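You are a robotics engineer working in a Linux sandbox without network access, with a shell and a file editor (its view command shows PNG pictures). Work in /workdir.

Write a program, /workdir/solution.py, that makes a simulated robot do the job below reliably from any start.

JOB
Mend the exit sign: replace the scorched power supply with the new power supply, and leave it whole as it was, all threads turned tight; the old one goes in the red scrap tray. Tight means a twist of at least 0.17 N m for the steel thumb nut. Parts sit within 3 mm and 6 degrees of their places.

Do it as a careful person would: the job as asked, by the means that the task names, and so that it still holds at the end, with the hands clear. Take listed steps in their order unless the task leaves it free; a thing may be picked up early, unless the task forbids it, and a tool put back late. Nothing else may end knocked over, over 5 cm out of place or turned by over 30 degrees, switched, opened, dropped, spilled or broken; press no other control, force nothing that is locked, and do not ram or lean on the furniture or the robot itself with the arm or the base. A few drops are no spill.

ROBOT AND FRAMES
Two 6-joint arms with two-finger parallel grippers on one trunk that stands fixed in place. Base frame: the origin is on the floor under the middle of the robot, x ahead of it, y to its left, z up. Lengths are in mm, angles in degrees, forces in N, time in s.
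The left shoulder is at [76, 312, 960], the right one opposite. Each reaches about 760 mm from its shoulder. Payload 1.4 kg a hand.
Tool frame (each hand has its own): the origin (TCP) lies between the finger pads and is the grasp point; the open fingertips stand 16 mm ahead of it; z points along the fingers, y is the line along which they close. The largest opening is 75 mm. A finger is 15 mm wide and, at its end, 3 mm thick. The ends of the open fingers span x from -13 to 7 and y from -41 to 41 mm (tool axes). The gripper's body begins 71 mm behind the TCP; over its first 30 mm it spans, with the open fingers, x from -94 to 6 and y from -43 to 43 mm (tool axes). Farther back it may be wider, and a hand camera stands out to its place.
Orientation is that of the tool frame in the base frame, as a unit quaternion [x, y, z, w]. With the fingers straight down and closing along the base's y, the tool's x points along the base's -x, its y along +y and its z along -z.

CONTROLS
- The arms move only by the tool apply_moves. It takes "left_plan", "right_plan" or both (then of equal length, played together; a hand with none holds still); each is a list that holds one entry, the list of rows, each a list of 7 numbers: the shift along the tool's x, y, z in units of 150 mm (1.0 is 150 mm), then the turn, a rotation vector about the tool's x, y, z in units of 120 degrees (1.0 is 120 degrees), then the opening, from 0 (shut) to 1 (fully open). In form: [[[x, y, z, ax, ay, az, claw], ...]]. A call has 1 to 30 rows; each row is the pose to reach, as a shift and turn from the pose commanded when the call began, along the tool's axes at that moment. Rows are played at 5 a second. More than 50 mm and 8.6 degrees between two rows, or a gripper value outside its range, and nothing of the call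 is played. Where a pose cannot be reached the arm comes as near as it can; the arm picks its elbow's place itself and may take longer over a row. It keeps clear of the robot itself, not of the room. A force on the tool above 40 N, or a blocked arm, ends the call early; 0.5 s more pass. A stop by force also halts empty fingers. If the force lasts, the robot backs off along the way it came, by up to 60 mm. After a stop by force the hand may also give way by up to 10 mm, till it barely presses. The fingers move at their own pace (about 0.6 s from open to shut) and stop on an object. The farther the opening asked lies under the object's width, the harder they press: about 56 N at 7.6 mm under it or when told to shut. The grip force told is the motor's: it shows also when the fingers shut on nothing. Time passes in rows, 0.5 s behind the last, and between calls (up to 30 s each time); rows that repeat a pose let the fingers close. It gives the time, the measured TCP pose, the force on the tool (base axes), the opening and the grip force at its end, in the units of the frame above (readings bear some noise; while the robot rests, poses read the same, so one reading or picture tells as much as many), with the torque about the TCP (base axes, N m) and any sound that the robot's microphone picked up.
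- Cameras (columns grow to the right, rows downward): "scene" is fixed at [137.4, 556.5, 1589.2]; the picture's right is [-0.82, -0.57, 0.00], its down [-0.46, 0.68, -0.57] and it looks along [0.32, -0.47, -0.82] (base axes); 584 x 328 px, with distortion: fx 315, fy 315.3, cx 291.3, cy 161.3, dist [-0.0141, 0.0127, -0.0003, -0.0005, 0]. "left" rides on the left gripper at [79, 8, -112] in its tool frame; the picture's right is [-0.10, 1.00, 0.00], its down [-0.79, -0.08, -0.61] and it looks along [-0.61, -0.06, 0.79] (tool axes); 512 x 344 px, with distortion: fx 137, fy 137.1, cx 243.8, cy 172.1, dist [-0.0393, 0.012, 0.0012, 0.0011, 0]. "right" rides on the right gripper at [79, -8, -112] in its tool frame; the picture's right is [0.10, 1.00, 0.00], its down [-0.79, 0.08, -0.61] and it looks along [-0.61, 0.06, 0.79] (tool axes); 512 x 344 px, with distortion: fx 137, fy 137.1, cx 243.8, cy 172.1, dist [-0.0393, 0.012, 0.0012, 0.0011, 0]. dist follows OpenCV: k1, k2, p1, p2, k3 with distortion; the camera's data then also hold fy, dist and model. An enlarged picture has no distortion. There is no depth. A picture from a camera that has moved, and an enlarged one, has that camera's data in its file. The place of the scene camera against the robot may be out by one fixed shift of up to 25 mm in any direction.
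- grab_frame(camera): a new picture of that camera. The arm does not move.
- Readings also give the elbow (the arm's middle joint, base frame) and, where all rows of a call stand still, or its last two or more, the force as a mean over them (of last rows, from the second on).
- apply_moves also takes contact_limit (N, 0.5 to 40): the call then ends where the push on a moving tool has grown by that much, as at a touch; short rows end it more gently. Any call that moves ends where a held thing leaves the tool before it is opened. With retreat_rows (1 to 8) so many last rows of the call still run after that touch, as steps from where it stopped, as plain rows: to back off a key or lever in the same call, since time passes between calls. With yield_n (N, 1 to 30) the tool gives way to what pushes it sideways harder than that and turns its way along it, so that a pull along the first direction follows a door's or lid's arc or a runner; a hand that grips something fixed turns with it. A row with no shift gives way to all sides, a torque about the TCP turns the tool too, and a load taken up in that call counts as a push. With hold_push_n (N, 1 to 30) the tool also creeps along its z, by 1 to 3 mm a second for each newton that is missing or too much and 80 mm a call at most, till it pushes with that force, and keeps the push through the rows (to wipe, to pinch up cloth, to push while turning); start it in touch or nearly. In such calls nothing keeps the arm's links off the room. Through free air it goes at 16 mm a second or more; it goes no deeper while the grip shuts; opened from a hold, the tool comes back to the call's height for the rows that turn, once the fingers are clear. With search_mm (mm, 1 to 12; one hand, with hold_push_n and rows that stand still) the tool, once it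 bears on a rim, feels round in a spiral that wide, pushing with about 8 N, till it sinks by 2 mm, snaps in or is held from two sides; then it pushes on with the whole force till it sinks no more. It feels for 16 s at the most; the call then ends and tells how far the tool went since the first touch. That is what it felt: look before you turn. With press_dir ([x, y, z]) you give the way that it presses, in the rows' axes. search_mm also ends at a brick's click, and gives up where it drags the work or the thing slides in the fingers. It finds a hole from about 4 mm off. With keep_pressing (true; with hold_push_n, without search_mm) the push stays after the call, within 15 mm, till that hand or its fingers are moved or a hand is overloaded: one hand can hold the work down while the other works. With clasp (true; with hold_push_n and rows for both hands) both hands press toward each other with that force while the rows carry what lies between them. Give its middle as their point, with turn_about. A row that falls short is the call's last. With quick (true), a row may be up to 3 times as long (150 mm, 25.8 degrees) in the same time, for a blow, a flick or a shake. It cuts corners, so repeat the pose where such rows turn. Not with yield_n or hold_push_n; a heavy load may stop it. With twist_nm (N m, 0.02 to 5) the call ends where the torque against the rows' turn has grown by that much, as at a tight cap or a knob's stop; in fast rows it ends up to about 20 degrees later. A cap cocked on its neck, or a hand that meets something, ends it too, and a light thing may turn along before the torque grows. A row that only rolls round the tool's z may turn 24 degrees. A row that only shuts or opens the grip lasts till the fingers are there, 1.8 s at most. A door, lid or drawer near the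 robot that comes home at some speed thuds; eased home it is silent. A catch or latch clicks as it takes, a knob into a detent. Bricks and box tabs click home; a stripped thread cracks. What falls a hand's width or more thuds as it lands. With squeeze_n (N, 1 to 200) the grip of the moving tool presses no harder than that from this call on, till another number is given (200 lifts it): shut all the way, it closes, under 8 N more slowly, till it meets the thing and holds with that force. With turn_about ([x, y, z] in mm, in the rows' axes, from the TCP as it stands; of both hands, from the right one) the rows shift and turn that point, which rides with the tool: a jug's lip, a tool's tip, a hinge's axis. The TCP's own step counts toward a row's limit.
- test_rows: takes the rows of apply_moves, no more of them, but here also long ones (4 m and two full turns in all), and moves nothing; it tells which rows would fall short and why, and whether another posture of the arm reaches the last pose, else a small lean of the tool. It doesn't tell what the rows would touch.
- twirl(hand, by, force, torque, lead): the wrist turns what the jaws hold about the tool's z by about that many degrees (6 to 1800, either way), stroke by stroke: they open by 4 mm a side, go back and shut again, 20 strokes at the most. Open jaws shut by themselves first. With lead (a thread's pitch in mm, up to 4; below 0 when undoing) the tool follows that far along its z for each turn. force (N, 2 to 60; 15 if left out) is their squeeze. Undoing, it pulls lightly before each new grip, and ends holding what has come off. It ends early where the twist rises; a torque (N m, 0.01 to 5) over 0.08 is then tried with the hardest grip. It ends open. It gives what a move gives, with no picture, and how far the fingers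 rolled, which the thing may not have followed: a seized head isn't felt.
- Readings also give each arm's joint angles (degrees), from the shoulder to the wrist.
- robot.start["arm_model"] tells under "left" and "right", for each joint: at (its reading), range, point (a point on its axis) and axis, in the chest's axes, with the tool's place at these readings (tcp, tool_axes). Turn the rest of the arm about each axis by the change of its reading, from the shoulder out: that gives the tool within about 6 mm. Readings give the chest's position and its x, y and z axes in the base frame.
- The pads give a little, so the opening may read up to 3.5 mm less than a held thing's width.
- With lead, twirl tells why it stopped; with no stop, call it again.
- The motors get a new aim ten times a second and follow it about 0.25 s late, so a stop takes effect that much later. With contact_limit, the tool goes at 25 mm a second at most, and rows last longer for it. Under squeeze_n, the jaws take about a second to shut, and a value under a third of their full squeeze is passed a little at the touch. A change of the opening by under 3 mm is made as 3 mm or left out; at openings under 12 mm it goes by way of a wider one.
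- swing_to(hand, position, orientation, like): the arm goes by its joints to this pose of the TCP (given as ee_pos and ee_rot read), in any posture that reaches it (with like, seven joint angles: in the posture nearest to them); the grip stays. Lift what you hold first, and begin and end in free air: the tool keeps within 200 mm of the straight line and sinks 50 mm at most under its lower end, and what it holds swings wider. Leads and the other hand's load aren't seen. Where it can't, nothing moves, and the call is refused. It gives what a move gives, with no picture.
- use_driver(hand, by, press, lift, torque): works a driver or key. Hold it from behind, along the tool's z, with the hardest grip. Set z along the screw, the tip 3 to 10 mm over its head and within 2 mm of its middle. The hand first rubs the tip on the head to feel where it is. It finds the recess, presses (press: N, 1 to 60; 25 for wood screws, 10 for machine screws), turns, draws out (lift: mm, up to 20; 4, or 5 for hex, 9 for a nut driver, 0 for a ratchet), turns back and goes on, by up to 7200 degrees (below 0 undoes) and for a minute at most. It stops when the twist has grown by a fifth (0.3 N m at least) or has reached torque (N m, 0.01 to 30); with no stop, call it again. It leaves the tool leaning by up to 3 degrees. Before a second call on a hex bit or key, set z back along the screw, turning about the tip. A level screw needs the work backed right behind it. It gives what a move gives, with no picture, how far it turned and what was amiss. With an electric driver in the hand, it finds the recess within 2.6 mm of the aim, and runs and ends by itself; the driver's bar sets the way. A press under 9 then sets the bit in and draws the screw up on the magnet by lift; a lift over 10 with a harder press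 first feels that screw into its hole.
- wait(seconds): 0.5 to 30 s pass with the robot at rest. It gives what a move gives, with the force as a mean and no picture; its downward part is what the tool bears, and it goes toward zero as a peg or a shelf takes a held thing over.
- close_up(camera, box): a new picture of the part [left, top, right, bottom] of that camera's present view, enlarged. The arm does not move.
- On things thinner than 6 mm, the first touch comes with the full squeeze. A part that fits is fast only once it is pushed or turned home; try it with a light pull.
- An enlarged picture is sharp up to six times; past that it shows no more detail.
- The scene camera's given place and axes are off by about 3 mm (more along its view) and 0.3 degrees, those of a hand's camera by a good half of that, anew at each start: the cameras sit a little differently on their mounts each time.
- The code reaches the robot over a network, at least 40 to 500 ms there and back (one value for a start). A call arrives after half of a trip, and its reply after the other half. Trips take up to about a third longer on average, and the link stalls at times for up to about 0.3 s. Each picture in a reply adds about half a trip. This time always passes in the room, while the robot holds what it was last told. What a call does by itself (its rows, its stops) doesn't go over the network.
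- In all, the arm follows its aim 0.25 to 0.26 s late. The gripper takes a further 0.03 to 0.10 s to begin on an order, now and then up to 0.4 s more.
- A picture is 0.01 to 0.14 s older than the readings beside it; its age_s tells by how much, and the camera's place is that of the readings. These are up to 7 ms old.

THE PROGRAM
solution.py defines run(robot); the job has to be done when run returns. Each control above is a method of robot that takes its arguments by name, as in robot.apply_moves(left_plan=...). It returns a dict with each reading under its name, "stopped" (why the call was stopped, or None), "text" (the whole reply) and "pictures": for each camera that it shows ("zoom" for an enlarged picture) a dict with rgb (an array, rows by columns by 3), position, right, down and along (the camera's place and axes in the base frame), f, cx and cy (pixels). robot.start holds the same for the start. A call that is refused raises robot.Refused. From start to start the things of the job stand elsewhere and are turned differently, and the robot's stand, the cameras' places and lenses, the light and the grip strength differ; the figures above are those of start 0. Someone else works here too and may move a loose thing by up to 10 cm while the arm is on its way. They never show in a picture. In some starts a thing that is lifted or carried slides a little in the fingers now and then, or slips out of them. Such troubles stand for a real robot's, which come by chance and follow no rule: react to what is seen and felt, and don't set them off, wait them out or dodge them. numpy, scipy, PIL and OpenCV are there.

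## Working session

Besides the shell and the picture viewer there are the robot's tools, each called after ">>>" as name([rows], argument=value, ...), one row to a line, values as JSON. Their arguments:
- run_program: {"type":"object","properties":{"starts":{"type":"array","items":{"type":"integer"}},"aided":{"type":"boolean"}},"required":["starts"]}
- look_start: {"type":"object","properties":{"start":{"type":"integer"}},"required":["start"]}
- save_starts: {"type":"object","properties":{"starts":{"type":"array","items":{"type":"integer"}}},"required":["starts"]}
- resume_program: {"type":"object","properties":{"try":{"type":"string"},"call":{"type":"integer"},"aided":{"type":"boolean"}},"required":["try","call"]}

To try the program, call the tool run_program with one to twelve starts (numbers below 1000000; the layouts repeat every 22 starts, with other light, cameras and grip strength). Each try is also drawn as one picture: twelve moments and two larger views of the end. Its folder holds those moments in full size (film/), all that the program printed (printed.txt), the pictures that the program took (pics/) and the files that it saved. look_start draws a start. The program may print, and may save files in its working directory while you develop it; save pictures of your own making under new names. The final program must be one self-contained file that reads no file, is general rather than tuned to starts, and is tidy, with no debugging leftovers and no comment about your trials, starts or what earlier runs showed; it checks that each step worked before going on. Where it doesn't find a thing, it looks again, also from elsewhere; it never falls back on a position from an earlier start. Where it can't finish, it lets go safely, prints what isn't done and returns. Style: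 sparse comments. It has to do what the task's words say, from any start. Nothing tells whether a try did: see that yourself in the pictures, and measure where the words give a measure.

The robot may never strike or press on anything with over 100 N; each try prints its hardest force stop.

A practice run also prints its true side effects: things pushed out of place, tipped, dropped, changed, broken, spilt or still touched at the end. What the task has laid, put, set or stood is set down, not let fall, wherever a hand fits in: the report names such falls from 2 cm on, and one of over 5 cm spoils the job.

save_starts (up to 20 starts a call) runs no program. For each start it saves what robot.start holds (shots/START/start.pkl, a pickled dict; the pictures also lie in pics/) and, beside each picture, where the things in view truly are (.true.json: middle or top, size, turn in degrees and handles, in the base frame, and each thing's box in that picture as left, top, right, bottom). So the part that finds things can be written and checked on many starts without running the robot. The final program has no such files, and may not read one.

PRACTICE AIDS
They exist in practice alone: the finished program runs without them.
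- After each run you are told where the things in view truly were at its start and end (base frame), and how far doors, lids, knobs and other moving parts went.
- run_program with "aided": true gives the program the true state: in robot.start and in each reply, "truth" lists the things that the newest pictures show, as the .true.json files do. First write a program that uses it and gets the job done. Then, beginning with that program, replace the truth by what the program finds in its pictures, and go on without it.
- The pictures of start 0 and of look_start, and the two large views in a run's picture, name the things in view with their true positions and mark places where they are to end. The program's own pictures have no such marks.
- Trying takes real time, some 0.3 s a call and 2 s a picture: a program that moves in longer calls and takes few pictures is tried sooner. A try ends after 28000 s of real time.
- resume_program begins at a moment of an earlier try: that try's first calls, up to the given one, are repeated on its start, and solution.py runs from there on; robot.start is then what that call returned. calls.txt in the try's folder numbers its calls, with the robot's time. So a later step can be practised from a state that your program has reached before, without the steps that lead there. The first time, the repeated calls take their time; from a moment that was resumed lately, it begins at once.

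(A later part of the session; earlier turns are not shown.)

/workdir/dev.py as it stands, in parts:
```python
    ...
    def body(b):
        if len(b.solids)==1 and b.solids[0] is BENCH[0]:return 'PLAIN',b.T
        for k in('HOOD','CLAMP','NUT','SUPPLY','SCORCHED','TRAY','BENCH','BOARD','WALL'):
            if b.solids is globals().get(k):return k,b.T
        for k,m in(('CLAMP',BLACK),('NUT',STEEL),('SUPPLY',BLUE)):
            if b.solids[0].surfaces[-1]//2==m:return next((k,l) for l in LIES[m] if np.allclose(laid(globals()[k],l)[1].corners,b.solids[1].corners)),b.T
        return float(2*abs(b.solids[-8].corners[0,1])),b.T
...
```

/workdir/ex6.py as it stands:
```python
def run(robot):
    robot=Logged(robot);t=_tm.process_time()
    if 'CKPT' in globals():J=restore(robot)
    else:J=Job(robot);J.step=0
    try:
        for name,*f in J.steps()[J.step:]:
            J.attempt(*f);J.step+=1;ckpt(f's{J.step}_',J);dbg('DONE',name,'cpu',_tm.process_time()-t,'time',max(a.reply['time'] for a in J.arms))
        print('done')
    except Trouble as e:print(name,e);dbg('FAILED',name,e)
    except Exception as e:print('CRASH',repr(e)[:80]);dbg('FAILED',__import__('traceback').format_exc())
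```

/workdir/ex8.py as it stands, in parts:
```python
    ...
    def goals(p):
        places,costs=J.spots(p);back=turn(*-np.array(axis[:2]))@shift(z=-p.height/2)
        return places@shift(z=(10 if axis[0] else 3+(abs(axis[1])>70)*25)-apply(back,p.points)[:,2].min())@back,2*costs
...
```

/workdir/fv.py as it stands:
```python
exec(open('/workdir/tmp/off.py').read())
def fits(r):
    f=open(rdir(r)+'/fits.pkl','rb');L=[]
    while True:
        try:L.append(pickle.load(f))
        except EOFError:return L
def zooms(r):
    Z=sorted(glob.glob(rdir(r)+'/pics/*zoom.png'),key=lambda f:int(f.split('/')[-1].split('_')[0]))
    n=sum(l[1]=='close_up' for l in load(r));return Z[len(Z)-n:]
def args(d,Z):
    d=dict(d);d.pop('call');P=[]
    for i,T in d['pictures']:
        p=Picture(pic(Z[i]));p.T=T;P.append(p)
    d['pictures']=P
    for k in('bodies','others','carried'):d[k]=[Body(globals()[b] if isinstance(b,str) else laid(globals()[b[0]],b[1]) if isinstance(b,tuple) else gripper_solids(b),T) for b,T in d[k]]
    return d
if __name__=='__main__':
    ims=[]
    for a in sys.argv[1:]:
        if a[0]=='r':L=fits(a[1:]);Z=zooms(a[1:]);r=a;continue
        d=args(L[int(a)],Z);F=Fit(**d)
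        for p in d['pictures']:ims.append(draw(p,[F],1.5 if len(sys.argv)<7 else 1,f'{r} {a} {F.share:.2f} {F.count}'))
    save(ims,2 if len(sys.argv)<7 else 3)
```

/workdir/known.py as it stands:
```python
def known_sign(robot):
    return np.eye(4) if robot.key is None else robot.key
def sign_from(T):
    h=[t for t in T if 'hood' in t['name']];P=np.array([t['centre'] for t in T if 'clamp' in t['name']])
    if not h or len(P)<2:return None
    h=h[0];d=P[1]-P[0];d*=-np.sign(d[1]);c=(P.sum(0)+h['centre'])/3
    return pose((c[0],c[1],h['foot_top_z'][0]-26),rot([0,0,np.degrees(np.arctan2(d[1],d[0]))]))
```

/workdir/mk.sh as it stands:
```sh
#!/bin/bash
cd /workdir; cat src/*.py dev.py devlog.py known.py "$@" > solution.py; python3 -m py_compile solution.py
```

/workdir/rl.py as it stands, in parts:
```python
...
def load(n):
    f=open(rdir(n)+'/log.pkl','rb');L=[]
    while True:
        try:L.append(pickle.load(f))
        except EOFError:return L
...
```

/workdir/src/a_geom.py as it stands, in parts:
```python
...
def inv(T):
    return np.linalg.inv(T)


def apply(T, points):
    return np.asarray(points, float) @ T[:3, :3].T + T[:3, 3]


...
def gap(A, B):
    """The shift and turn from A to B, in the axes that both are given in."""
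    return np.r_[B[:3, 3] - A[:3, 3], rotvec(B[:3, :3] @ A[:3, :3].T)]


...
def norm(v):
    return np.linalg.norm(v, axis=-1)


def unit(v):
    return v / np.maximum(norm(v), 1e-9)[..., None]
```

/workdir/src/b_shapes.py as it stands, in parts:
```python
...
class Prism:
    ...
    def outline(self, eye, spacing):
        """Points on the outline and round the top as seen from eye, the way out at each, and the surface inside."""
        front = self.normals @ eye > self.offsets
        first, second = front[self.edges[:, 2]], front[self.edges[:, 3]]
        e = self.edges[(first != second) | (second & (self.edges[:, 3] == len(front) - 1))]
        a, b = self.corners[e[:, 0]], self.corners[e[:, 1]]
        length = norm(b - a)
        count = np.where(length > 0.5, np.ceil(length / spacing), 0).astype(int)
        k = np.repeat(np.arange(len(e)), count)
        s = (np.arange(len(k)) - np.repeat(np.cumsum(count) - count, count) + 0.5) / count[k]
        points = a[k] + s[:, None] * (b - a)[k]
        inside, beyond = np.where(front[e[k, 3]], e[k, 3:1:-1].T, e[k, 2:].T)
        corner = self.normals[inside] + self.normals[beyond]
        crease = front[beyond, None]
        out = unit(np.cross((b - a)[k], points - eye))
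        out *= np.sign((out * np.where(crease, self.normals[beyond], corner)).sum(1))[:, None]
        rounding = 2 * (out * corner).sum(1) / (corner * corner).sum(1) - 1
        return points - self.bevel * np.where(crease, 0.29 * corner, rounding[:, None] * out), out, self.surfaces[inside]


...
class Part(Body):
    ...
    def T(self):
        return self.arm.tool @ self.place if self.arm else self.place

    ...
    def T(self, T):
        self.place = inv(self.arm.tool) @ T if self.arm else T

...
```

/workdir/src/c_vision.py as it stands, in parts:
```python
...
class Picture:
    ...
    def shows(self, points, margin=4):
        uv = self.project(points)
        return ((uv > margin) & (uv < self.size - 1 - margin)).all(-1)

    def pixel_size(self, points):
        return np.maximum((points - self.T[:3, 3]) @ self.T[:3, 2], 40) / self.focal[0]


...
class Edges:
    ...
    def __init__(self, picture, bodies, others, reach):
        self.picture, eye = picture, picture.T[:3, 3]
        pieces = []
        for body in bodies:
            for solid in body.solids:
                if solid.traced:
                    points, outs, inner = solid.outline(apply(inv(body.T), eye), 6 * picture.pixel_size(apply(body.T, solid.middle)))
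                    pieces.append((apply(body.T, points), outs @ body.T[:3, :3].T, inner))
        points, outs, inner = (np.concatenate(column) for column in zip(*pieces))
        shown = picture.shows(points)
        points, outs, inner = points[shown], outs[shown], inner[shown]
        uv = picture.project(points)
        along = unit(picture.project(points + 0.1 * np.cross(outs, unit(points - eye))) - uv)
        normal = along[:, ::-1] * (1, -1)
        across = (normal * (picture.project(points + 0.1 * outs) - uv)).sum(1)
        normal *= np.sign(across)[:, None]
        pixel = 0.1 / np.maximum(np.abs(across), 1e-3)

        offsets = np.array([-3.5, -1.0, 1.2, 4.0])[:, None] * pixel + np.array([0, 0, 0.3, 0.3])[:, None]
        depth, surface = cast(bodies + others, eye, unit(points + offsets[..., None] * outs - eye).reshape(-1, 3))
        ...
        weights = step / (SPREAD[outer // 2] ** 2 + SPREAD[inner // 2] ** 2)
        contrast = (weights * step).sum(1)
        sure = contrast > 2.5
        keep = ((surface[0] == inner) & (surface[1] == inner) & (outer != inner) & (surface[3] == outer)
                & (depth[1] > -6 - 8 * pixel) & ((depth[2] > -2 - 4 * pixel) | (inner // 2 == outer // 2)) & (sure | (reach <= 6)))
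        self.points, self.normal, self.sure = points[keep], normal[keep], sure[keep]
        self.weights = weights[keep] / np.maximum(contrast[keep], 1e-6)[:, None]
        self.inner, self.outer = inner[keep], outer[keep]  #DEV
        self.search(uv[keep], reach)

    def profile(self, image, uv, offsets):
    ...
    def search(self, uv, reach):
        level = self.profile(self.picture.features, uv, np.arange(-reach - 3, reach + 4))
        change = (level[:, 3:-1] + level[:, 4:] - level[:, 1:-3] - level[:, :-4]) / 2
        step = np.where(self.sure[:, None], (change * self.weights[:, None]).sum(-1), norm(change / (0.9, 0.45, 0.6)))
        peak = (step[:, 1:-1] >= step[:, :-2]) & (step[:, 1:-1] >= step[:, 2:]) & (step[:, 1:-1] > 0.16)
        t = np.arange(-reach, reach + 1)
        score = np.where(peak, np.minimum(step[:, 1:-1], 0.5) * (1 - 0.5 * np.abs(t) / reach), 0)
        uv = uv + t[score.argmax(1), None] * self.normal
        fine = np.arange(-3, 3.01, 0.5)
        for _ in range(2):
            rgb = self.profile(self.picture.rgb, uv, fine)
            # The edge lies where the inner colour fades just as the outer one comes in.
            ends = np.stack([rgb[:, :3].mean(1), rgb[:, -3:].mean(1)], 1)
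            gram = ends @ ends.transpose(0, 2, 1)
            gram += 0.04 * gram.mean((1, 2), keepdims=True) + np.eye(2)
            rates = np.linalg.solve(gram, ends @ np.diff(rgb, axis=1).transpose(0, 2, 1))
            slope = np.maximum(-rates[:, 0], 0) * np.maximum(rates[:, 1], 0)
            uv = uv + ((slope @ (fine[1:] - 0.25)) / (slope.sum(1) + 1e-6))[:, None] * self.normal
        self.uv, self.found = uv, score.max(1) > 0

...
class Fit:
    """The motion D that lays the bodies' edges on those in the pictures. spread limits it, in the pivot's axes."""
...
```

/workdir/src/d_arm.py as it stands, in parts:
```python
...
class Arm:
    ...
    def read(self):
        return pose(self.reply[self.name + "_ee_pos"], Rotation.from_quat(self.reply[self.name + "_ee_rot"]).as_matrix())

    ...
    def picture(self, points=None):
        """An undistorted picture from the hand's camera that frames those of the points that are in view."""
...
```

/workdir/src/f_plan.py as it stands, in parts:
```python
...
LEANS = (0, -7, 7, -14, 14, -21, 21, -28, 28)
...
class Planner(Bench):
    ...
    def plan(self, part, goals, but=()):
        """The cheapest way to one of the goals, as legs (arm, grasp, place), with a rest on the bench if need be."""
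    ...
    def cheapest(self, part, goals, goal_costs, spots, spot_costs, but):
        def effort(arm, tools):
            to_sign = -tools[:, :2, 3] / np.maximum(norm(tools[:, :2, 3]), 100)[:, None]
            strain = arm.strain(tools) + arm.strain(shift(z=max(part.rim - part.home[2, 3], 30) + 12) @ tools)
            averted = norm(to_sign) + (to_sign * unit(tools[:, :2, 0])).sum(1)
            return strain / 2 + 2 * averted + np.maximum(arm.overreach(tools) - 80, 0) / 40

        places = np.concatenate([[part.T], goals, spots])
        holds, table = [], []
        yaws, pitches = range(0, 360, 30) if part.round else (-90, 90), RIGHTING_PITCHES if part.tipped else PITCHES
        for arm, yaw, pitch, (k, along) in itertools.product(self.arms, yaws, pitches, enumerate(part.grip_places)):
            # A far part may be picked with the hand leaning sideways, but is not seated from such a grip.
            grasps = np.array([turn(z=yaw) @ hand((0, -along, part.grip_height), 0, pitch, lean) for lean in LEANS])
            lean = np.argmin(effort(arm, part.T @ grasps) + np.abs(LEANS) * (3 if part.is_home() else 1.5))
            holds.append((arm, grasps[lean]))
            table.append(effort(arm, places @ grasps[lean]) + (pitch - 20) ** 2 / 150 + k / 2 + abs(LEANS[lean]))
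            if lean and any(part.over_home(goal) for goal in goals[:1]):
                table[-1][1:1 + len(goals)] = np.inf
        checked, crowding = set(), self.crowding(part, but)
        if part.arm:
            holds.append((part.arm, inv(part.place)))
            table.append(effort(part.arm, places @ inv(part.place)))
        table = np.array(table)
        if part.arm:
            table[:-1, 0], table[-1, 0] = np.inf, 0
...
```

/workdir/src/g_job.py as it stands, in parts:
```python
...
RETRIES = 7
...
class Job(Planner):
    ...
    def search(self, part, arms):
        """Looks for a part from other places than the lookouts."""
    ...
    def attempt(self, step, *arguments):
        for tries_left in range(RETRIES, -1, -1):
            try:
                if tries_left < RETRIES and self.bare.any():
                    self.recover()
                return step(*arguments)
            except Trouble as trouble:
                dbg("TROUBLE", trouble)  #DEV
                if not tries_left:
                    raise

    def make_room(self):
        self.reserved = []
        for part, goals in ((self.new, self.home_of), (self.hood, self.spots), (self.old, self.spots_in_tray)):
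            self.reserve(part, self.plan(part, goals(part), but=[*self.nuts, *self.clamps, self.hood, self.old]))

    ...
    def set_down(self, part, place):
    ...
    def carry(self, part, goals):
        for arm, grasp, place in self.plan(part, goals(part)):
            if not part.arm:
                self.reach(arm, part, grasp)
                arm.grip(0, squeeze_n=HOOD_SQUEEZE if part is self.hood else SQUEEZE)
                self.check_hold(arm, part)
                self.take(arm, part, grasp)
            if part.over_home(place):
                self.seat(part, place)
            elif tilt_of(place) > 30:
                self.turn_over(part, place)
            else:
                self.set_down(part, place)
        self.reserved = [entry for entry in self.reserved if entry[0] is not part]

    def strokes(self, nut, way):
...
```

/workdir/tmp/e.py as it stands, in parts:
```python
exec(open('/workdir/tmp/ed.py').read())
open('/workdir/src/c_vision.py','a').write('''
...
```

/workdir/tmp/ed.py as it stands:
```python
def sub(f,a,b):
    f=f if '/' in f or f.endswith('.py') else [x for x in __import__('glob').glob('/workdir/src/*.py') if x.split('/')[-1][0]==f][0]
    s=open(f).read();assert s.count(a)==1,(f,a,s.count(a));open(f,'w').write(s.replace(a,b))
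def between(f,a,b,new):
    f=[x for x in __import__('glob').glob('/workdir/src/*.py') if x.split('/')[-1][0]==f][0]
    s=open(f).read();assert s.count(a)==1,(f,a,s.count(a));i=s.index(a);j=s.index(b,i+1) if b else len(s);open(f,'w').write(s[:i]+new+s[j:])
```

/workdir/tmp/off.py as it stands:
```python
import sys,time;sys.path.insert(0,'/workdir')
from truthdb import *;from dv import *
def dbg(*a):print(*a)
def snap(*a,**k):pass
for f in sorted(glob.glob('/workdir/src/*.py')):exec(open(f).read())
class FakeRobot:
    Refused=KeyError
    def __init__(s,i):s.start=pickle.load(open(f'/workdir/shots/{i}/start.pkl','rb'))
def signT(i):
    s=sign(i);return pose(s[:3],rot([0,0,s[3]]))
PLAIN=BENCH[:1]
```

View /workdir/tmp/m1.png

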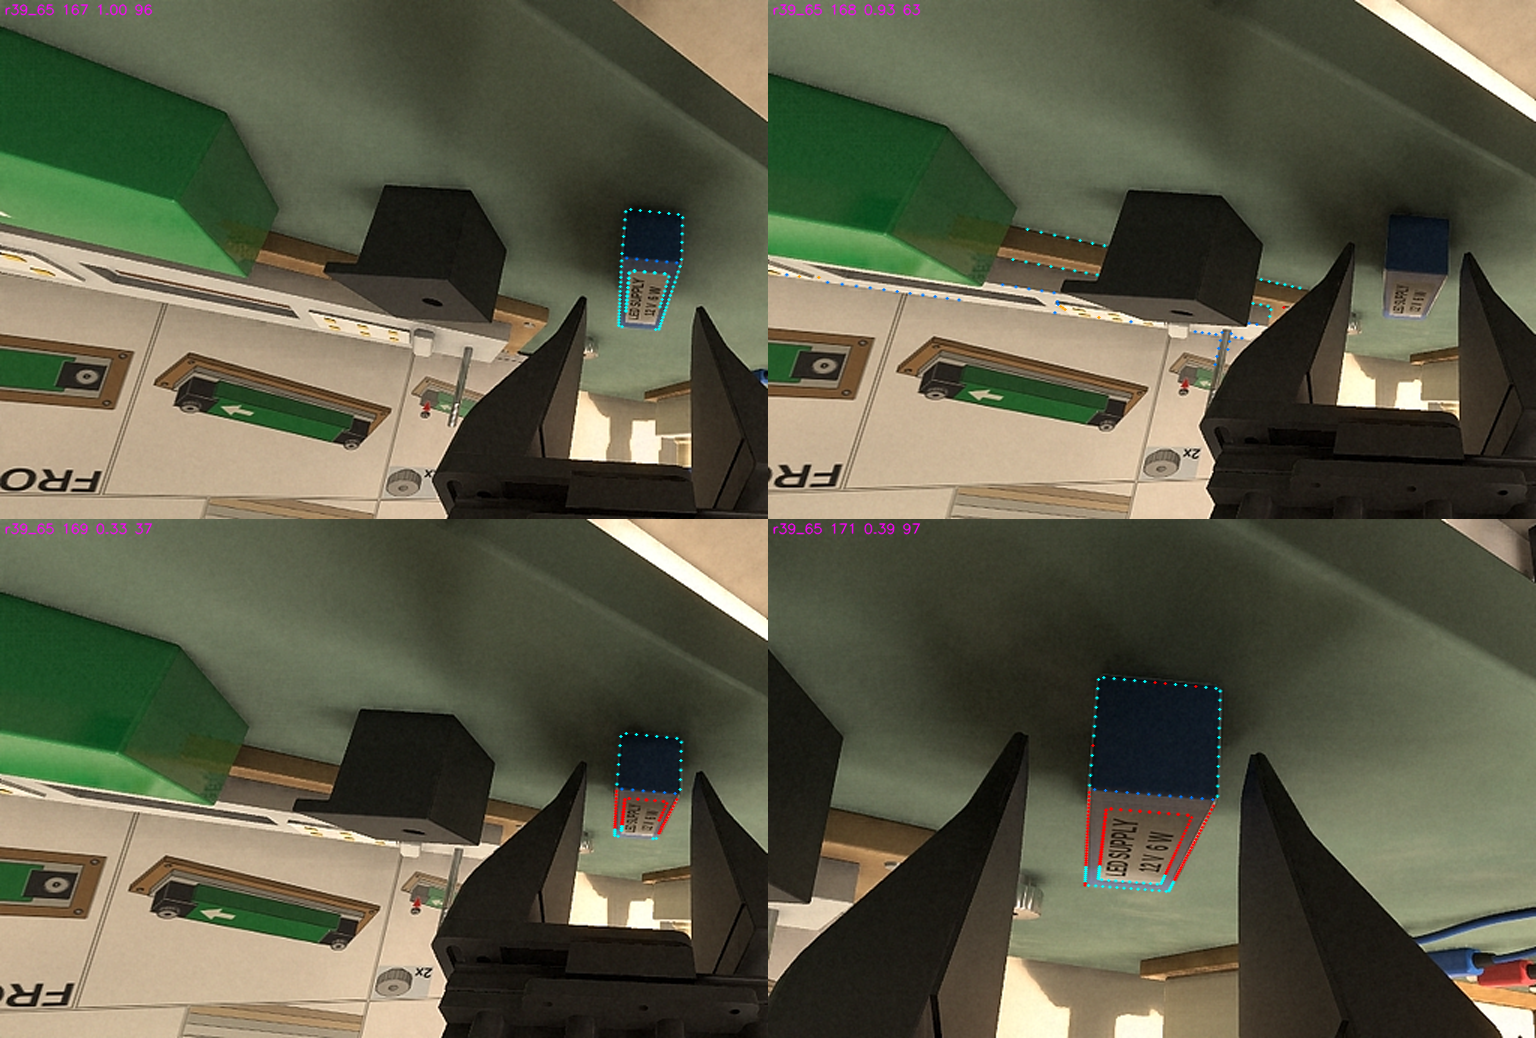

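```bash
cd /workdir && cat > tmp/ev.py <<'E'
"""python3 tmp/ev.py out.pkl runs... : replays all single-picture fits"""
import sys;out=sys.argv[1];runs=sys.argv[2:];sys.argv=['x'];__name__='x'
exec(open('/workdir/fv.py').read())
def logfit(a):return 0
res={}
for r in runs:
    L=fits(r);Z=zooms(r)
    for k,d in enumerate(L):
        b=d['bodies'][0][0]
        if isinstance(b,float):continue
        F=Fit(**args(d,Z));res[r,k]=(b,F.share,F.count,gap(d['pivot'],F.D@d['pivot']),d['within'])
pickle.dump(res,open(out,'wb'))
E
time (python3 tmp/ev.py tmp/a1.pkl 39_65 34_58 34_63 & python3 tmp/ev.py tmp/a2.pkl 39_60 34_75 34_59 35_58; wait)
cat > tmp/e1.py <<'E'
exec(open('/workdir/tmp/ed.py').read())
sub('b','''"""Points on the outline and round the top as seen from eye, the way out at each, and the surface inside."""''','''"""Points on the outline and round the top, the way out at each, the surface inside and how it faces the eye."""''')
sub('b','''        return points - self.bevel * np.where(crease, 0.29 * corner, rounding[:, None] * out), out, self.surfaces[inside]
''','''        points = points - self.bevel * np.where(crease, 0.29 * corner, rounding[:, None] * out)
        return points, out, self.surfaces[inside], (self.normals[inside] * unit(eye - points)).sum(1)
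''')
sub('c','''                    points, outs, inner = solid.outline(apply(inv(body.T), eye), 6 * picture.pixel_size(apply(body.T, solid.middle)))
                    pieces.append((apply(body.T, points), outs @ body.T[:3, :3].T, inner))
        points, outs, inner = (np.concatenate(column) for column in zip(*pieces))
        shown = picture.shows(points)
        points, outs, inner = points[shown], outs[shown], inner[shown]
''','''                    spacing = 6 * picture.pixel_size(apply(body.T, solid.middle))
                    points, outs, *faces = solid.outline(apply(inv(body.T), eye), spacing)
                    pieces.append((apply(body.T, points), outs @ body.T[:3, :3].T, *faces))
        columns = [np.concatenate(column) for column in zip(*pieces)]
        shown = picture.shows(columns[0])
        points, outs, inner, facing = (column[shown] for column in columns)
''')
sub('c','''        self.search(uv[keep], reach)
''','''        # A face seen at a grazing angle may glare and lose its colour.
        self.glaring = (facing[keep] < 0.4) & (reach <= 6)
        self.search(uv[keep], reach)
''')
sub('c','''        step = np.where(self.sure[:, None], (change * self.weights[:, None]).sum(-1), norm(change / (0.9, 0.45, 0.6)))
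''','''        step = (change * self.weights[:, None]).sum(-1)
        self.sure &= ~self.glaring | (step.max(1) > 0.2)
        step = np.where(self.sure[:, None], step, norm(change / (0.9, 0.45, 0.6)))
''')
sub('f','''        self.reserved = []
''','''        self.reserved, self.failed_holds = [], []
''')
sub('f','''            table.append(effort(arm, places @ grasps[lean]) + (pitch - 20) ** 2 / 150 + k / 2 + abs(LEANS[lean]))
''','''            mistrust = sum(5 * np.exp(-norm(gap(grasp, grasps[lean])) / 40) for one, grasp in self.failed_holds if one is arm)
            table.append(effort(arm, places @ grasps[lean]) + (pitch - 20) ** 2 / 150 + k / 2 + abs(LEANS[lean]) + mistrust)
''')
sub('g','''        for tries_left in range(RETRIES, -1, -1):
''','''        self.failed_holds = []
        for tries_left in range(RETRIES, -1, -1):
''')
sub('g','''        for arm, grasp, place in self.plan(part, goals(part)):
''','''        for arm, grasp, place in self.plan(part, goals(part)):
            self.failed_holds.append((arm, grasp))
''')
sub('g','''                self.set_down(part, place)
''','''                self.set_down(part, place)
            self.failed_holds.pop()
''')
E
python3 tmp/e1.py
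(python3 tmp/ev.py tmp/b1.pkl 39_65 34_58 34_63 & python3 tmp/ev.py tmp/b2.pkl 39_60 34_75 34_59 35_58; wait)
cat > tmp/cmp.py <<'E'
import pickle,numpy as np,sys
np.set_printoptions(precision=2,suppress=True,linewidth=200)
A,B=[{**pickle.load(open(f'tmp/{x}1.pkl','rb')),**pickle.load(open(f'tmp/{x}2.pkl','rb'))} for x in sys.argv[1:3]]
nm=lambda b:b if isinstance(b,str) else b[0]+'t'
for n in sorted({nm(v[0]) for v in A.values()}):
  for wide in(0,1):
    K=[k for k in A if nm(A[k][0])==n and (A[k][4]==19)==wide]
    if not K:continue
    a,b=np.array([[A[k][1],B[k][1]] for k in K]).T;d=np.array([np.linalg.norm((A[k][3]-B[k][3])[:3]) for k in K])
    print(n,wide,len(K),'old',np.percentile(a,[0,5,50,95]),'new',np.percentile(b,[0,5,50,95]),'dpos',np.percentile(d[a>.6],[50,95,100]) if (a>.6).any() else '')
print([(k[1],round(A[k][1],2).item(),round(B[k][1],2).item()) for k in A if k[0]=='39_65' and k[1] in(169,171,190,192)])
E
python3 tmp/cmp.py a b
```

```text
BOARD 0 547 old [0.   0.7  0.93 0.99] new [0.   0.8  0.94 0.99] dpos [0.   0.05 0.44]
CLAMP 0 170 old [0.01 0.09 0.92 0.99] new [0.01 0.11 0.95 0.99] dpos [0.   0.07 0.16]
CLAMP 1 344 old [0.   0.02 0.16 0.55] new [0.   0.02 0.18 0.55] dpos [0.02 0.05 0.05]
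CLAMPt 0 2 old [0.92 0.92 0.93 0.93] new [0.92 0.92 0.93 0.93] dpos [0. 0. 0.]
CLAMPt 1 92 old [0.07 0.1  0.4  0.73] new [0.07 0.13 0.42 0.79] dpos [0. 0. 0.]
HOOD 0 64 old [0.1  0.86 0.92 0.98] new [0.14 0.9  0.94 0.98] dpos [0.   0.05 0.09]
NUT 0 181 old [0.   0.69 0.88 0.99] new [0.   0.71 0.88 0.99] dpos [0.   0.   0.15]
NUT 1 1 old [0.98 0.98 0.98 0.98] new [0.98 0.98 0.98 0.98] dpos [0. 0. 0.]
SCORCHED 0 41 old [0.52 0.64 0.95 1.  ] new [0.54 0.65 0.95 1.  ] dpos [0.   0.   0.01]
SCORCHED 1 24 old [0.06 0.06 0.26 0.99] new [0.1  0.1  0.26 0.99] dpos [0. 0. 0.]
SUPPLY 0 92 old [0.25 0.36 0.95 1.  ] new [0.25 0.8  0.95 1.  ] dpos [0. 0. 0.]
SUPPLY 1 170 old [0.01 0.02 0.09 1.  ] new [0.02 0.04 0.1  1.  ] dpos [0. 0. 0.]
SUPPLYt 0 18 old [0.37 0.43 0.96 1.  ] new [0.48 0.49 0.96 1.  ] dpos [0. 0. 0.]
SUPPLYt 1 38 old [0.01 0.01 0.17 0.96] new [0.02 0.02 0.17 0.96] dpos [0. 0. 0.]
TRAY 0 46 old [0.06 0.08 0.57 0.92] new [0.07 0.11 0.57 0.93] dpos [0.   0.11 0.12]
TRAY 1 112 old [0.06 0.06 0.25 0.88] new [0.07 0.09 0.36 0.93] dpos [0.01 0.08 4.46]
[(169, 0.33, 0.81), (171, 0.39, 0.9), (190, 0.38, 0.85), (192, 0.41, 0.9)]
real	1m10.011s
user	2m12.264s
sys	0m1.464s
```

```bash
cd /workdir; ./mk.sh ex6.py && python3 kin.py 3 1 21 4
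```

```text
21 ok cpu 45 rows 2139 trunk 94 cost 16 legs 18 zmax 289 ['moved hood [-310.   16.] 71 (0, 0, 0)']
4 ok cpu 34 rows 2028 trunk 99 cost 4 legs 16 zmax 291 ['moved hood [  41. -153.] -6 (0, 0, 0)']
```

>>> run_program(starts=[65,58,61,62,64,66,67,68,71,74], aided=true)

```text
start 65: the program ran to its end; ended at 1238 s after 408 calls; force stops 0; side effects: none; picture: runs/040_start65/film.png
truly, at the start (base frame, mm): green sign hood middle [502.0, 23.0, 788.0], turned -96.0 degrees; black end clamp middle [515.0, 150.0, 791.0], turned -96.0 degrees; black end clamp middle [488.0, -104.0, 791.0], turned 84.0 degrees; new power supply middle [381.0, 233.0, 756.0], turned -159.0 degrees; steel thumb nut middle [516.0, 156.0, 819.0], turned -96.0 degrees; steel thumb nut middle [487.0, -110.0, 819.0], turned -96.0 degrees; scrap tray top [390.0, -270.0, 748.0], turned -73.0 degrees; blue plug lead middle [428.0, 466.0, 747.0]; red scrap tray middle [390.0, -270.0, 759.0], turned -73.0 degrees; red plug lead middle [441.0, 581.0, 747.0]; blue barrel plug middle [511.0, 424.0, 751.0], turned -96.0 degrees; blue barrel plug middle [518.0, 490.0, 751.0], turned -96.0 degrees; red barrel plug middle [524.0, 538.0, 751.0], turned -96.0 degrees; exit sign leaflet middle [639.0, 10.0, 893.0], turned -91.0 degrees; red barrel plug middle [531.0, 604.0, 751.0], turned -96.0 degrees
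truly, at the end (base frame, mm): green sign hood middle [502.0, 23.0, 788.0], turned -96.0 degrees; black end clamp middle [515.0, 150.0, 791.0], turned -96.0 degrees; black end clamp middle [487.0, -104.0, 791.0], turned 84.0 degrees; new power supply middle [502.0, 23.0, 777.0], turned -96.0 degrees; steel thumb nut middle [516.0, 156.0, 819.0], turned 154.0 degrees; steel thumb nut middle [487.0, -110.0, 819.0], turned -115.0 degrees; scorched power supply middle [388.0, -269.0, 760.0], turned -103.0 degrees; scrap tray top [390.0, -270.0, 748.0], turned -73.0 degrees; red scrap tray middle [390.0, -270.0, 759.0], turned -73.0 degrees; blue plug lead middle [428.0, 466.0, 747.0]; blue barrel plug middle [511.0, 424.0, 751.0], turned -96.0 degrees; blue barrel plug middle [518.0, 490.0, 751.0], turned -96.0 degrees; red plug lead middle [441.0, 581.0, 747.0]; red barrel plug middle [524.0, 538.0, 751.0], turned -96.0 degrees; exit sign leaflet middle [639.0, 10.0, 893.0], turned -91.0 degrees
done

start 58: the program ran to its end; ended at 1381 s after 409 calls; force stops 0; side effects: none; picture: runs/040_start58/film.png
truly, at the start (base frame, mm): green sign hood middle [513.0, 90.0, 790.0], turned -86.0 degrees; black end clamp middle [505.0, 218.0, 792.0], turned -86.0 degrees; black end clamp middle [522.0, -37.0, 792.0], turned 94.0 degrees; new power supply middle [414.0, 292.0, 758.0], turned 40.0 degrees; steel thumb nut middle [504.0, 224.0, 820.0], turned -86.0 degrees; steel thumb nut middle [522.0, -43.0, 820.0], turned -86.0 degrees; scrap tray top [492.0, -197.0, 750.0], turned -107.0 degrees; blue plug lead middle [364.0, 514.0, 749.0]; red plug lead middle [356.0, 629.0, 749.0]; blue barrel plug middle [453.0, 487.0, 753.0],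 turned -86.0 degrees; blue barrel plug middle [448.0, 553.0, 753.0], turned -86.0 degrees; red barrel plug middle [445.0, 601.0, 753.0], turned -86.0 degrees; red scrap tray middle [492.0, -197.0, 761.0], turned -107.0 degrees; red barrel plug middle [441.0, 667.0, 753.0], turned -86.0 degrees
truly, at the end (base frame, mm): green sign hood middle [513.0, 90.0, 790.0], turned -86.0 degrees; black end clamp middle [504.0, 218.0, 792.0], turned -85.0 degrees; black end clamp middle [521.0, -37.0, 792.0], turned 95.0 degrees; new power supply middle [513.0, 90.0, 779.0], turned -86.0 degrees; steel thumb nut middle [504.0, 224.0, 820.0], turned 164.0 degrees; steel thumb nut middle [522.0, -43.0, 820.0], turned -4.0 degrees; scorched power supply middle [488.0, -199.0, 762.0], turned 88.0 degrees; scrap tray top [492.0, -197.0, 750.0], turned -107.0 degrees; red scrap tray middle [492.0, -197.0, 761.0], turned -107.0 degrees; blue plug lead middle [364.0, 514.0, 749.0]; blue barrel plug middle [453.0, 487.0, 753.0], turned -86.0 degrees; blue barrel plug middle [448.0, 553.0, 753.0], turned -86.0 degrees; exit sign leaflet middle [659.0, 110.0, 895.0], turned -87.0 degrees; red plug lead middle [356.0, 629.0, 749.0]
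done

start 61: the program ran to its end; ended at 1210 s after 398 calls; force stops 0; side effects: none; picture: runs/040_start61/film.png
truly, at the start (base frame, mm): green sign hood middle [474.0, -270.0, 777.0], turned -133.0 degrees; black end clamp middle [562.0, -177.0, 779.0], turned -133.0 degrees; black end clamp middle [386.0, -363.0, 779.0], turned 47.0 degrees; new power supply middle [495.0, -63.0, 745.0], turned -11.0 degrees; steel thumb nut middle [566.0, -172.0, 807.0], turned -133.0 degrees; steel thumb nut middle [382.0, -367.0, 807.0], turned -133.0 degrees; scrap tray top [234.0, -449.0, 737.0], turned -159.0 degrees; red scrap tray middle [234.0, -449.0, 748.0], turned -159.0 degrees
truly, at the end (base frame, mm): green sign hood middle [474.0, -270.0, 777.0], turned -133.0 degrees; black end clamp middle [562.0, -178.0, 779.0], turned -134.0 degrees; black end clamp middle [386.0, -362.0, 779.0], turned 46.0 degrees; new power supply middle [474.0, -270.0, 766.0], turned -133.0 degrees; steel thumb nut middle [566.0, -172.0, 807.0], turned 118.0 degrees; steel thumb nut middle [382.0, -367.0, 807.0], turned -138.0 degrees; scorched power supply middle [233.0, -447.0, 749.0], turned -129.0 degrees; scrap tray top [234.0, -449.0, 737.0], turned -159.0 degrees; exit sign leaflet middle [606.0, -336.0, 882.0], turned -131.0 degrees; red scrap tray middle [234.0, -449.0, 748.0], turned -159.0 degrees
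done

start 62: the program ran to its end; ended at 1378 s after 466 calls; force stops 0; side effects: none; picture: runs/040_start62/film.png
truly, at the start (base frame, mm): green sign hood middle [527.0, 92.0, 792.0], turned -88.0 degrees; black end clamp middle [522.0, 220.0, 794.0], turned -88.0 degrees; black end clamp middle [532.0, -35.0, 794.0], turned 92.0 degrees; new power supply middle [608.0, 331.0, 760.0], turned -102.0 degrees; steel thumb nut middle [522.0, 226.0, 822.0], turned -88.0 degrees; steel thumb nut middle [532.0, -41.0, 822.0], turned -88.0 degrees; scrap tray top [492.0, -184.0, 752.0], turned -78.0 degrees; blue plug lead middle [390.0, 520.0, 751.0]; red plug lead middle [386.0, 635.0, 751.0]; blue barrel plug middle [478.0, 490.0, 755.0], turned -88.0 degrees; blue barrel plug middle [475.0, 556.0, 755.0], turned -88.0 degrees; red scrap tray middle [492.0, -184.0, 763.0], turned -78.0 degrees; red barrel plug middle [474.0, 605.0, 755.0], turned -88.0 degrees; red barrel plug middle [471.0, 671.0, 755.0], turned -88.0 degrees; exit sign leaflet middle [671.0, 51.0, 897.0], turned -85.0 degrees
truly, at the end (base frame, mm): green sign hood middle [527.0, 93.0, 792.0], turned -88.0 degrees; black end clamp middle [521.0, 221.0, 794.0], turned -88.0 degrees; black end clamp middle [531.0, -36.0, 794.0], turned 95.0 degrees; new power supply middle [527.0, 92.0, 781.0], turned -88.0 degrees; steel thumb nut middle [522.0, 226.0, 822.0], turned -166.0 degrees; steel thumb nut middle [532.0, -41.0, 822.0], turned 31.0 degrees; scorched power supply middle [491.0, -185.0, 764.0], turned 87.0 degrees; scrap tray top [492.0, -184.0, 752.0], turned -78.0 degrees; red scrap tray middle [492.0, -184.0, 763.0], turned -78.0 degrees; blue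 plug lead middle [390.0, 520.0, 751.0]; blue barrel plug middle [478.0, 490.0, 755.0], turned -88.0 degrees; blue barrel plug middle [475.0, 556.0, 755.0], turned -88.0 degrees; exit sign leaflet middle [672.0, 47.0, 897.0], turned -85.0 degrees; red barrel plug middle [474.0, 605.0, 755.0], turned -88.0 degrees
done

start 64: the program ran to its end; ended at 1247 s after 375 calls; force stops 0; side effects: none; picture: runs/040_start64/film.png
truly, at the start (base frame, mm): green sign hood middle [531.0, 41.0, 779.0], turned -97.0 degrees; black end clamp middle [546.0, 168.0, 781.0], turned -97.0 degrees; black end clamp middle [516.0, -86.0, 781.0], turned 83.0 degrees; new power supply middle [428.0, 175.0, 747.0], turned -29.0 degrees; steel thumb nut middle [546.0, 174.0, 809.0], turned -97.0 degrees; steel thumb nut middle [516.0, -92.0, 809.0], turned -97.0 degrees; scrap tray top [406.0, -204.0, 739.0], turned -125.0 degrees; red scrap tray middle [406.0, -204.0, 750.0], turned -125.0 degrees; blue plug lead middle [461.0, 484.0, 738.0]; red plug lead middle [474.0, 599.0, 738.0]; blue barrel plug middle [543.0, 442.0, 742.0], turned -97.0 degrees; exit sign leaflet middle [670.0, -63.0, 884.0], turned -98.0 degrees; blue barrel plug middle [551.0, 507.0, 742.0], turned -97.0 degrees; red barrel plug middle [556.0, 556.0, 742.0], turned -97.0 degrees; red barrel plug middle [564.0, 621.0, 742.0], turned -97.0 degrees
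truly, at the end (base frame, mm): green sign hood middle [531.0, 41.0, 779.0], turned -96.0 degrees; black end clamp middle [545.0, 168.0, 781.0], turned -96.0 degrees; black end clamp middle [516.0, -86.0, 781.0], turned 85.0 degrees; new power supply middle [531.0, 41.0, 768.0], turned -97.0 degrees; steel thumb nut middle [546.0, 174.0, 809.0], turned -161.0 degrees; steel thumb nut middle [516.0, -92.0, 809.0], turned -91.0 degrees; scorched power supply middle [404.0, -205.0, 751.0], turned -111.0 degrees; scrap tray top [406.0, -204.0, 739.0], turned -125.0 degrees; red scrap tray middle [406.0, -204.0, 750.0], turned -125.0 degrees; blue plug lead middle [461.0, 484.0, 738.0]; blue barrel plug middle [543.0, 442.0, 742.0], turned -97.0 degrees; blue barrel plug middle [551.0, 507.0, 742.0], turned -97.0 degrees; exit sign leaflet middle [670.0, -63.0, 884.0], turned -98.0 degrees
done

start 66: the program ran to its end; ended at 1330 s after 444 calls; force stops 0; side effects: none; picture: runs/040_start66/film.png
truly, at the start (base frame, mm): green sign hood middle [508.0, 101.0, 785.0], turned -87.0 degrees; black end clamp middle [502.0, 229.0, 787.0], turned -87.0 degrees; black end clamp middle [513.0, -27.0, 787.0], turned 93.0 degrees; new power supply middle [473.0, 403.0, 753.0], turned -125.0 degrees; steel thumb nut middle [502.0, 235.0, 815.0], turned -87.0 degrees; steel thumb nut middle [514.0, -33.0, 815.0], turned -87.0 degrees; scrap tray top [523.0, -178.0, 745.0], turned -96.0 degrees; blue plug lead middle [368.0, 527.0, 744.0]; red plug lead middle [363.0, 643.0, 744.0]; blue barrel plug middle [456.0, 498.0, 748.0], turned -87.0 degrees; blue barrel plug middle [453.0, 564.0, 748.0], turned -87.0 degrees; red barrel plug middle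 [451.0, 613.0, 748.0], turned -87.0 degrees; red scrap tray middle [523.0, -178.0, 756.0], turned -96.0 degrees; red barrel plug middle [448.0, 679.0, 748.0], turned -87.0 degrees
truly, at the end (base frame, mm): green sign hood middle [507.0, 101.0, 785.0], turned -87.0 degrees; black end clamp middle [501.0, 229.0, 787.0], turned -86.0 degrees; black end clamp middle [513.0, -28.0, 787.0], turned 95.0 degrees; new power supply middle [508.0, 101.0, 774.0], turned -87.0 degrees; steel thumb nut middle [502.0, 235.0, 815.0], turned 162.0 degrees; steel thumb nut middle [514.0, -33.0, 815.0], turned 62.0 degrees; scorched power supply middle [521.0, -180.0, 757.0], turned 99.0 degrees; scrap tray top [523.0, -178.0, 745.0], turned -96.0 degrees; red scrap tray middle [523.0, -178.0, 756.0], turned -96.0 degrees; blue barrel plug middle [456.0, 498.0, 748.0], turned -87.0 degrees; blue plug lead middle [368.0, 527.0, 744.0]; exit sign leaflet middle [658.0, 167.0, 890.0], turned -87.0 degrees; blue barrel plug middle [453.0, 564.0, 748.0], turned -87.0 degrees; red barrel plug middle [451.0, 613.0, 748.0], turned -87.0 degrees
done

start 67: the program ran to its end; ended at 772 s after 243 calls; force stops 0; side effects: exit hood is still touched; picture: runs/040_start67/film.png
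truly, at the start (base frame, mm): green sign hood middle [512.0, 46.0, 780.0], turned -83.0 degrees; black end clamp middle [497.0, 173.0, 783.0], turned -83.0 degrees; black end clamp middle [527.0, -81.0, 783.0], turned 97.0 degrees; new power supply middle [372.0, 361.0, 748.0], turned -148.0 degrees; steel thumb nut middle [496.0, 179.0, 811.0], turned -83.0 degrees; steel thumb nut middle [528.0, -87.0, 811.0], turned -83.0 degrees; scrap tray top [457.0, -273.0, 740.0], turned -62.0 degrees; blue plug lead middle [342.0, 462.0, 740.0]; red plug lead middle [328.0, 576.0, 740.0]; blue barrel plug middle [424.0, 505.0, 743.0], turned -83.0 degrees; blue barrel plug middle [432.0, 439.0, 743.0], turned -83.0 degrees; red barrel plug middle [419.0, 553.0, 743.0], turned -83.0 degrees; red barrel plug middle [411.0, 619.0, 743.0], turned -83.0 degrees; red scrap tray middle [457.0, -273.0, 751.0], turned -62.0 degrees; exit sign leaflet middle [658.0, 46.0, 886.0], turned -82.0 degrees
truly, at the end (base frame, mm): green sign hood middle [404.0, 348.0, 774.0], turned 6.0 degrees; black end clamp middle [341.0, 168.0, 757.0], turned -24.0 degrees; black end clamp middle [427.0, -102.0, 757.0], turned 82.0 degrees; new power supply middle [512.0, 46.0, 770.0], turned -83.0 degrees; steel thumb nut middle [406.0, 155.0, 744.0], turned -159.0 degrees; steel thumb nut middle [542.0, -170.0, 744.0], turned -76.0 degrees; scorched power supply middle [453.0, -274.0, 752.0], turned -121.0 degrees; scrap tray top [457.0, -273.0, 740.0], turned -62.0 degrees; blue barrel plug middle [432.0, 439.0, 743.0], turned -83.0 degrees; blue plug lead middle [342.0, 462.0, 740.0]; blue barrel plug middle [424.0, 505.0, 743.0], turned -83.0 degrees; red barrel plug middle [419.0,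 553.0, 743.0], turned -83.0 degrees; red plug lead middle [328.0, 576.0, 740.0]; red barrel plug middle [411.0, 619.0, 743.0], turned -83.0 degrees; red scrap tray middle [457.0, -273.0, 751.0], turned -62.0 degrees; exit sign leaflet middle [658.0, 46.0, 886.0], turned -82.0 degrees
put in the hood there is no way to move the hood

start 68: the program ran to its end; ended at 1298 s after 377 calls; force stops 0; side effects: none; picture: runs/040_start68/film.png
truly, at the start (base frame, mm): green sign hood middle [515.0, 88.0, 788.0], turned -91.0 degrees; black end clamp middle [518.0, 216.0, 790.0], turned -91.0 degrees; black end clamp middle [512.0, -40.0, 790.0], turned 89.0 degrees; new power supply middle [534.0, 402.0, 756.0], turned -31.0 degrees; steel thumb nut middle [518.0, 222.0, 818.0], turned -91.0 degrees; steel thumb nut middle [511.0, -46.0, 818.0], turned -91.0 degrees; scrap tray top [454.0, -165.0, 748.0], turned -120.0 degrees; blue plug lead middle [406.0, 523.0, 747.0]; red scrap tray middle [454.0, -165.0, 759.0], turned -120.0 degrees; red plug lead middle [409.0, 639.0, 747.0]; blue barrel plug middle [492.0, 488.0, 751.0], turned -91.0 degrees; blue barrel plug middle [494.0, 554.0, 751.0], turned -92.0 degrees; red barrel plug middle [495.0, 603.0, 751.0], turned -91.0 degrees; red barrel plug middle [497.0, 669.0, 751.0], turned -92.0 degrees
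truly, at the end (base frame, mm): green sign hood middle [515.0, 88.0, 788.0], turned -91.0 degrees; black end clamp middle [518.0, 216.0, 790.0], turned -91.0 degrees; black end clamp middle [512.0, -40.0, 790.0], turned 89.0 degrees; new power supply middle [515.0, 88.0, 777.0], turned -92.0 degrees; steel thumb nut middle [518.0, 222.0, 818.0], turned 149.0 degrees; steel thumb nut middle [511.0, -46.0, 818.0], turned -124.0 degrees; scorched power supply middle [441.0, -158.0, 760.0], turned -30.0 degrees; scrap tray top [455.0, -166.0, 748.0], turned -120.0 degrees; red scrap tray middle [455.0, -166.0, 759.0], turned -120.0 degrees; exit sign leaflet middle [654.0, 191.0, 893.0], turned -88.0 degrees; blue plug lead middle [406.0, 523.0, 747.0]; blue barrel plug middle [492.0, 488.0, 751.0], turned -91.0 degrees; blue barrel plug middle [494.0, 554.0, 751.0], turned -92.0 degrees
done

start 71: the program ran to its end; ended at 292 s after 174 calls; force stops 0; side effects: none; picture: runs/040_start71/film.png
truly, at the start (base frame, mm): green sign hood middle [508.0, -51.0, 788.0], turned -92.0 degrees; black end clamp middle [512.0, 77.0, 791.0], turned -92.0 degrees; black end clamp middle [504.0, -179.0, 791.0], turned 88.0 degrees; new power supply middle [570.0, 222.0, 756.0], turned 94.0 degrees; steel thumb nut middle [512.0, 83.0, 819.0], turned -92.0 degrees; steel thumb nut middle [504.0, -185.0, 819.0], turned -92.0 degrees; scrap tray top [406.0, -345.0, 748.0], turned -120.0 degrees; blue plug lead middle [401.0, 385.0, 747.0]; red plug lead middle [404.0, 500.0, 747.0]; blue barrel plug middle [489.0, 415.0, 751.0], turned -92.0 degrees; red barrel plug middle [490.0, 464.0, 751.0], turned -92.0 degrees; blue barrel plug middle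 [487.0, 349.0, 751.0], turned -92.0 degrees; red scrap tray middle [406.0, -345.0, 759.0], turned -120.0 degrees; red barrel plug middle [492.0, 530.0, 751.0], turned -92.0 degrees
truly, at the end (base frame, mm): green sign hood middle [508.0, -51.0, 788.0], turned -92.0 degrees; black end clamp middle [512.0, 77.0, 791.0], turned -92.0 degrees; black end clamp middle [504.0, -179.0, 791.0], turned 88.0 degrees; new power supply middle [570.0, 222.0, 756.0], turned 94.0 degrees; steel thumb nut middle [512.0, 83.0, 819.0], turned -92.0 degrees; steel thumb nut middle [504.0, -185.0, 819.0], turned -92.0 degrees; scrap tray top [406.0, -345.0, 748.0], turned -120.0 degrees; red scrap tray middle [406.0, -345.0, 759.0], turned -120.0 degrees; blue plug lead middle [401.0, 385.0, 747.0]; blue barrel plug middle [487.0, 349.0, 751.0], turned -92.0 degrees; blue barrel plug middle [489.0, 415.0, 751.0], turned -92.0 degrees; red plug lead middle [404.0, 500.0, 747.0]; red barrel plug middle [490.0, 464.0, 751.0], turned -92.0 degrees; red barrel plug middle [492.0, 530.0, 751.0], turned -92.0 degrees; exit sign leaflet middle [632.0, -57.0, 893.0], turned -91.0 degrees
find the sign, the new supply and the tray there is no way to move the new supply

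start 74: the program ran to its end; ended at 1284 s after 383 calls; force stops 0; side effects: none; picture: runs/040_start74/film.png
truly, at the start (base frame, mm): green sign hood middle [490.0, 25.0, 792.0], turned -88.0 degrees; black end clamp middle [486.0, 152.0, 795.0], turned -88.0 degrees; black end clamp middle [495.0, -103.0, 795.0], turned 92.0 degrees; new power supply middle [473.0, 255.0, 760.0], turned 179.0 degrees; steel thumb nut middle [485.0, 158.0, 823.0], turned -88.0 degrees; steel thumb nut middle [495.0, -109.0, 823.0], turned -88.0 degrees; scrap tray top [456.0, -286.0, 752.0], turned -110.0 degrees; blue plug lead middle [354.0, 452.0, 751.0]; red plug lead middle [351.0, 568.0, 751.0]; red scrap tray middle [456.0, -286.0, 763.0], turned -110.0 degrees; blue barrel plug middle [442.0, 423.0, 755.0], turned -88.0 degrees; blue barrel plug middle [440.0, 489.0, 755.0], turned -88.0 degrees; red barrel plug middle [438.0, 537.0, 755.0], turned -88.0 degrees; red barrel plug middle [436.0, 603.0, 755.0], turned -88.0 degrees; exit sign leaflet middle [640.0, 65.0, 897.0], turned -91.0 degrees
truly, at the end (base frame, mm): green sign hood middle [490.0, 25.0, 792.0], turned -88.0 degrees; black end clamp middle [485.0, 152.0, 795.0], turned -88.0 degrees; black end clamp middle [495.0, -104.0, 795.0], turned 92.0 degrees; new power supply middle [490.0, 25.0, 781.0], turned -88.0 degrees; steel thumb nut middle [485.0, 158.0, 823.0], turned 178.0 degrees; steel thumb nut middle [495.0, -109.0, 823.0], turned -82.0 degrees; scorched power supply middle [455.0, -286.0, 764.0], turned -109.0 degrees; scrap tray top [456.0, -286.0, 752.0], turned -110.0 degrees; red scrap tray middle [456.0, -286.0, 763.0], turned -110.0 degrees;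 blue plug lead middle [354.0, 452.0, 751.0]; blue barrel plug middle [442.0, 423.0, 755.0], turned -88.0 degrees; blue barrel plug middle [440.0, 489.0, 755.0], turned -88.0 degrees; red barrel plug middle [438.0, 537.0, 755.0], turned -88.0 degrees; red plug lead middle [351.0, 568.0, 751.0]; exit sign leaflet middle [640.0, 65.0, 897.0], turned -91.0 degrees; red barrel plug middle [436.0, 603.0, 755.0], turned -88.0 degrees
done
```

```bash
cd /workdir && python3 sm.py 040
```

```text
040_start58 taps 4 1 1 1 5 2 | seat 0.2 1.1 0.6 0.7 5.7 6.1 | fin 0.6 0.7 1.2 0.8 0.4 | tight 0.36 0.4 | push 10 18 | label -0.34 -0.27 -0.24 -0.28 | badlooks 0 | low 198:nut0.54
    [151]pop; [191]snap
040_start61 taps 3 1 2 1 3 3 | seat 0.1 1.3 0.6 0.8 6.4 5.1 | fin 0.6 1.1 0.8 0.2 0.7 | tight 0.46 0.35 | push 10 | label -0.18 -0.25 -0.24 -0.24 -0.23 -0.16 -0.26 | badlooks 1 | low 39:nut0.57
    [150]pop; [186]snap
040_start62 taps 1 1 1 1 4 2 | seat 0.1 0.8 0.5 0.3 6.3 6.5 | fin 0.6 0.8 0.7 0.9 0.7 | tight 0.39 0.49 | push 10 18 | label 0.24 -0.26 -0.24 -0.24 -0.2 -0.16 -0.2 | badlooks 0 | low 157:clamp0.49
    [151]pop; [196]snap; [236]the right end clamp is not to be seen in the hand; [267]stopped in row 7 (right hand): the held thing left the tool;; [267]stopped in row 7 (right hand): the held thing left the tool; the comma
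    moved [177]leaflet 4
040_start64 taps 1 1 2 1 1 2 | seat 0.3 1.9 1.0 0.4 5.9 6.3 | fin 1.5 0.4 0.7 0.6 0.7 | tight 0.4 0.36 | push 10 18 | label -0.17 -0.32 -0.3 -0.29 | badlooks 0 | low 184:nut0.54
    [154]pop; [175]snap
040_start65 taps 2 1 1 1 1 1 7 | seat 0.2 3.3 0.6 0.8 0.5 6.0 6.3 | fin 0.5 0.7 0.8 0.3 0.9 | tight 0.41 0.35 | push 10 | label 0.26 -0.27 -0.19 -0.21 | badlooks 0 | low 277:nut0.57
    [146]pop; [169]snap; [187]the hood does not sit in its place
040_start66 taps 1 1 1 1 2 1 2 | seat 0.8 0.5 0.5 0.4 0.7 5.7 6.2 | fin 0.6 0.7 0.8 0.5 0.6 | tight 0.41 0.41 | push 10 18 26 32 10 | label 0.21 -0.24 -0.12 -0.12 -0.1 -0.2 -0.2 -0.17 -0.16 -0.21 | badlooks 0 | low
    [155]pop; [206]the new supply does not sit in its place; [227]snap
040_start67 taps 3 | seat 0.4 | fin | tight | push 10 | label 0.26 -0.16 -0.11 -0.12 -0.12 -0.16 -0.21 | badlooks 1 | low 133:hood0.45 137:hood0.32 141:hood0.26 144:hood0.1
    [149]pop; [186]snap; [198]the hood is not to be seen in the hand; [207]the place for the hood is not free; [217]the place for the hood is not free; [227]the place for the hood is not free; [231]there is no way to move the hood; [235]there is no way to move the hood; [239]there is no way to move the hood; [243]there is no way to move the hood; [243]put in the hood there is no way to move the hood
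040_start68 taps 1 1 1 1 4 1 | seat 0.2 1.8 1.6 0.4 6.2 7.3 | fin 1.4 0.7 1.5 0.8 1.0 | tight 0.36 0.42 | push 10 18 | label -0.29 -0.28 -0.29 -0.29 | badlooks 0 | low
    [146]pop; [171]snap
    moved [153]tray 1
040_start71 taps | seat | fin | tight | push | label -0.21 | badlooks 0 | low
    [20]there is no way to move the new supply; [42]there is no way to move the new supply; [64]there is no way to move the new supply; [86]there is no way to move the new supply; [108]there is no way to move the new supply; [130]there is no way to move the new supply; [152]there is no way to move the new supply; [174]there is no way to move the new supply; [174]find the sign, the new supply and the tray there is no way to move the
040_start74 taps 1 1 1 1 2 3 | seat 0.2 1.1 1.0 0.5 5.9 6.3 | fin 0.6 0.6 0.6 0.9 0.3 | tight 0.47 0.44 | push 10 | label 0.28 -0.24 -0.22 -0.27 -0.2 -0.23 -0.24 | badlooks 0 | low
    [148]pop; [180]snap
```

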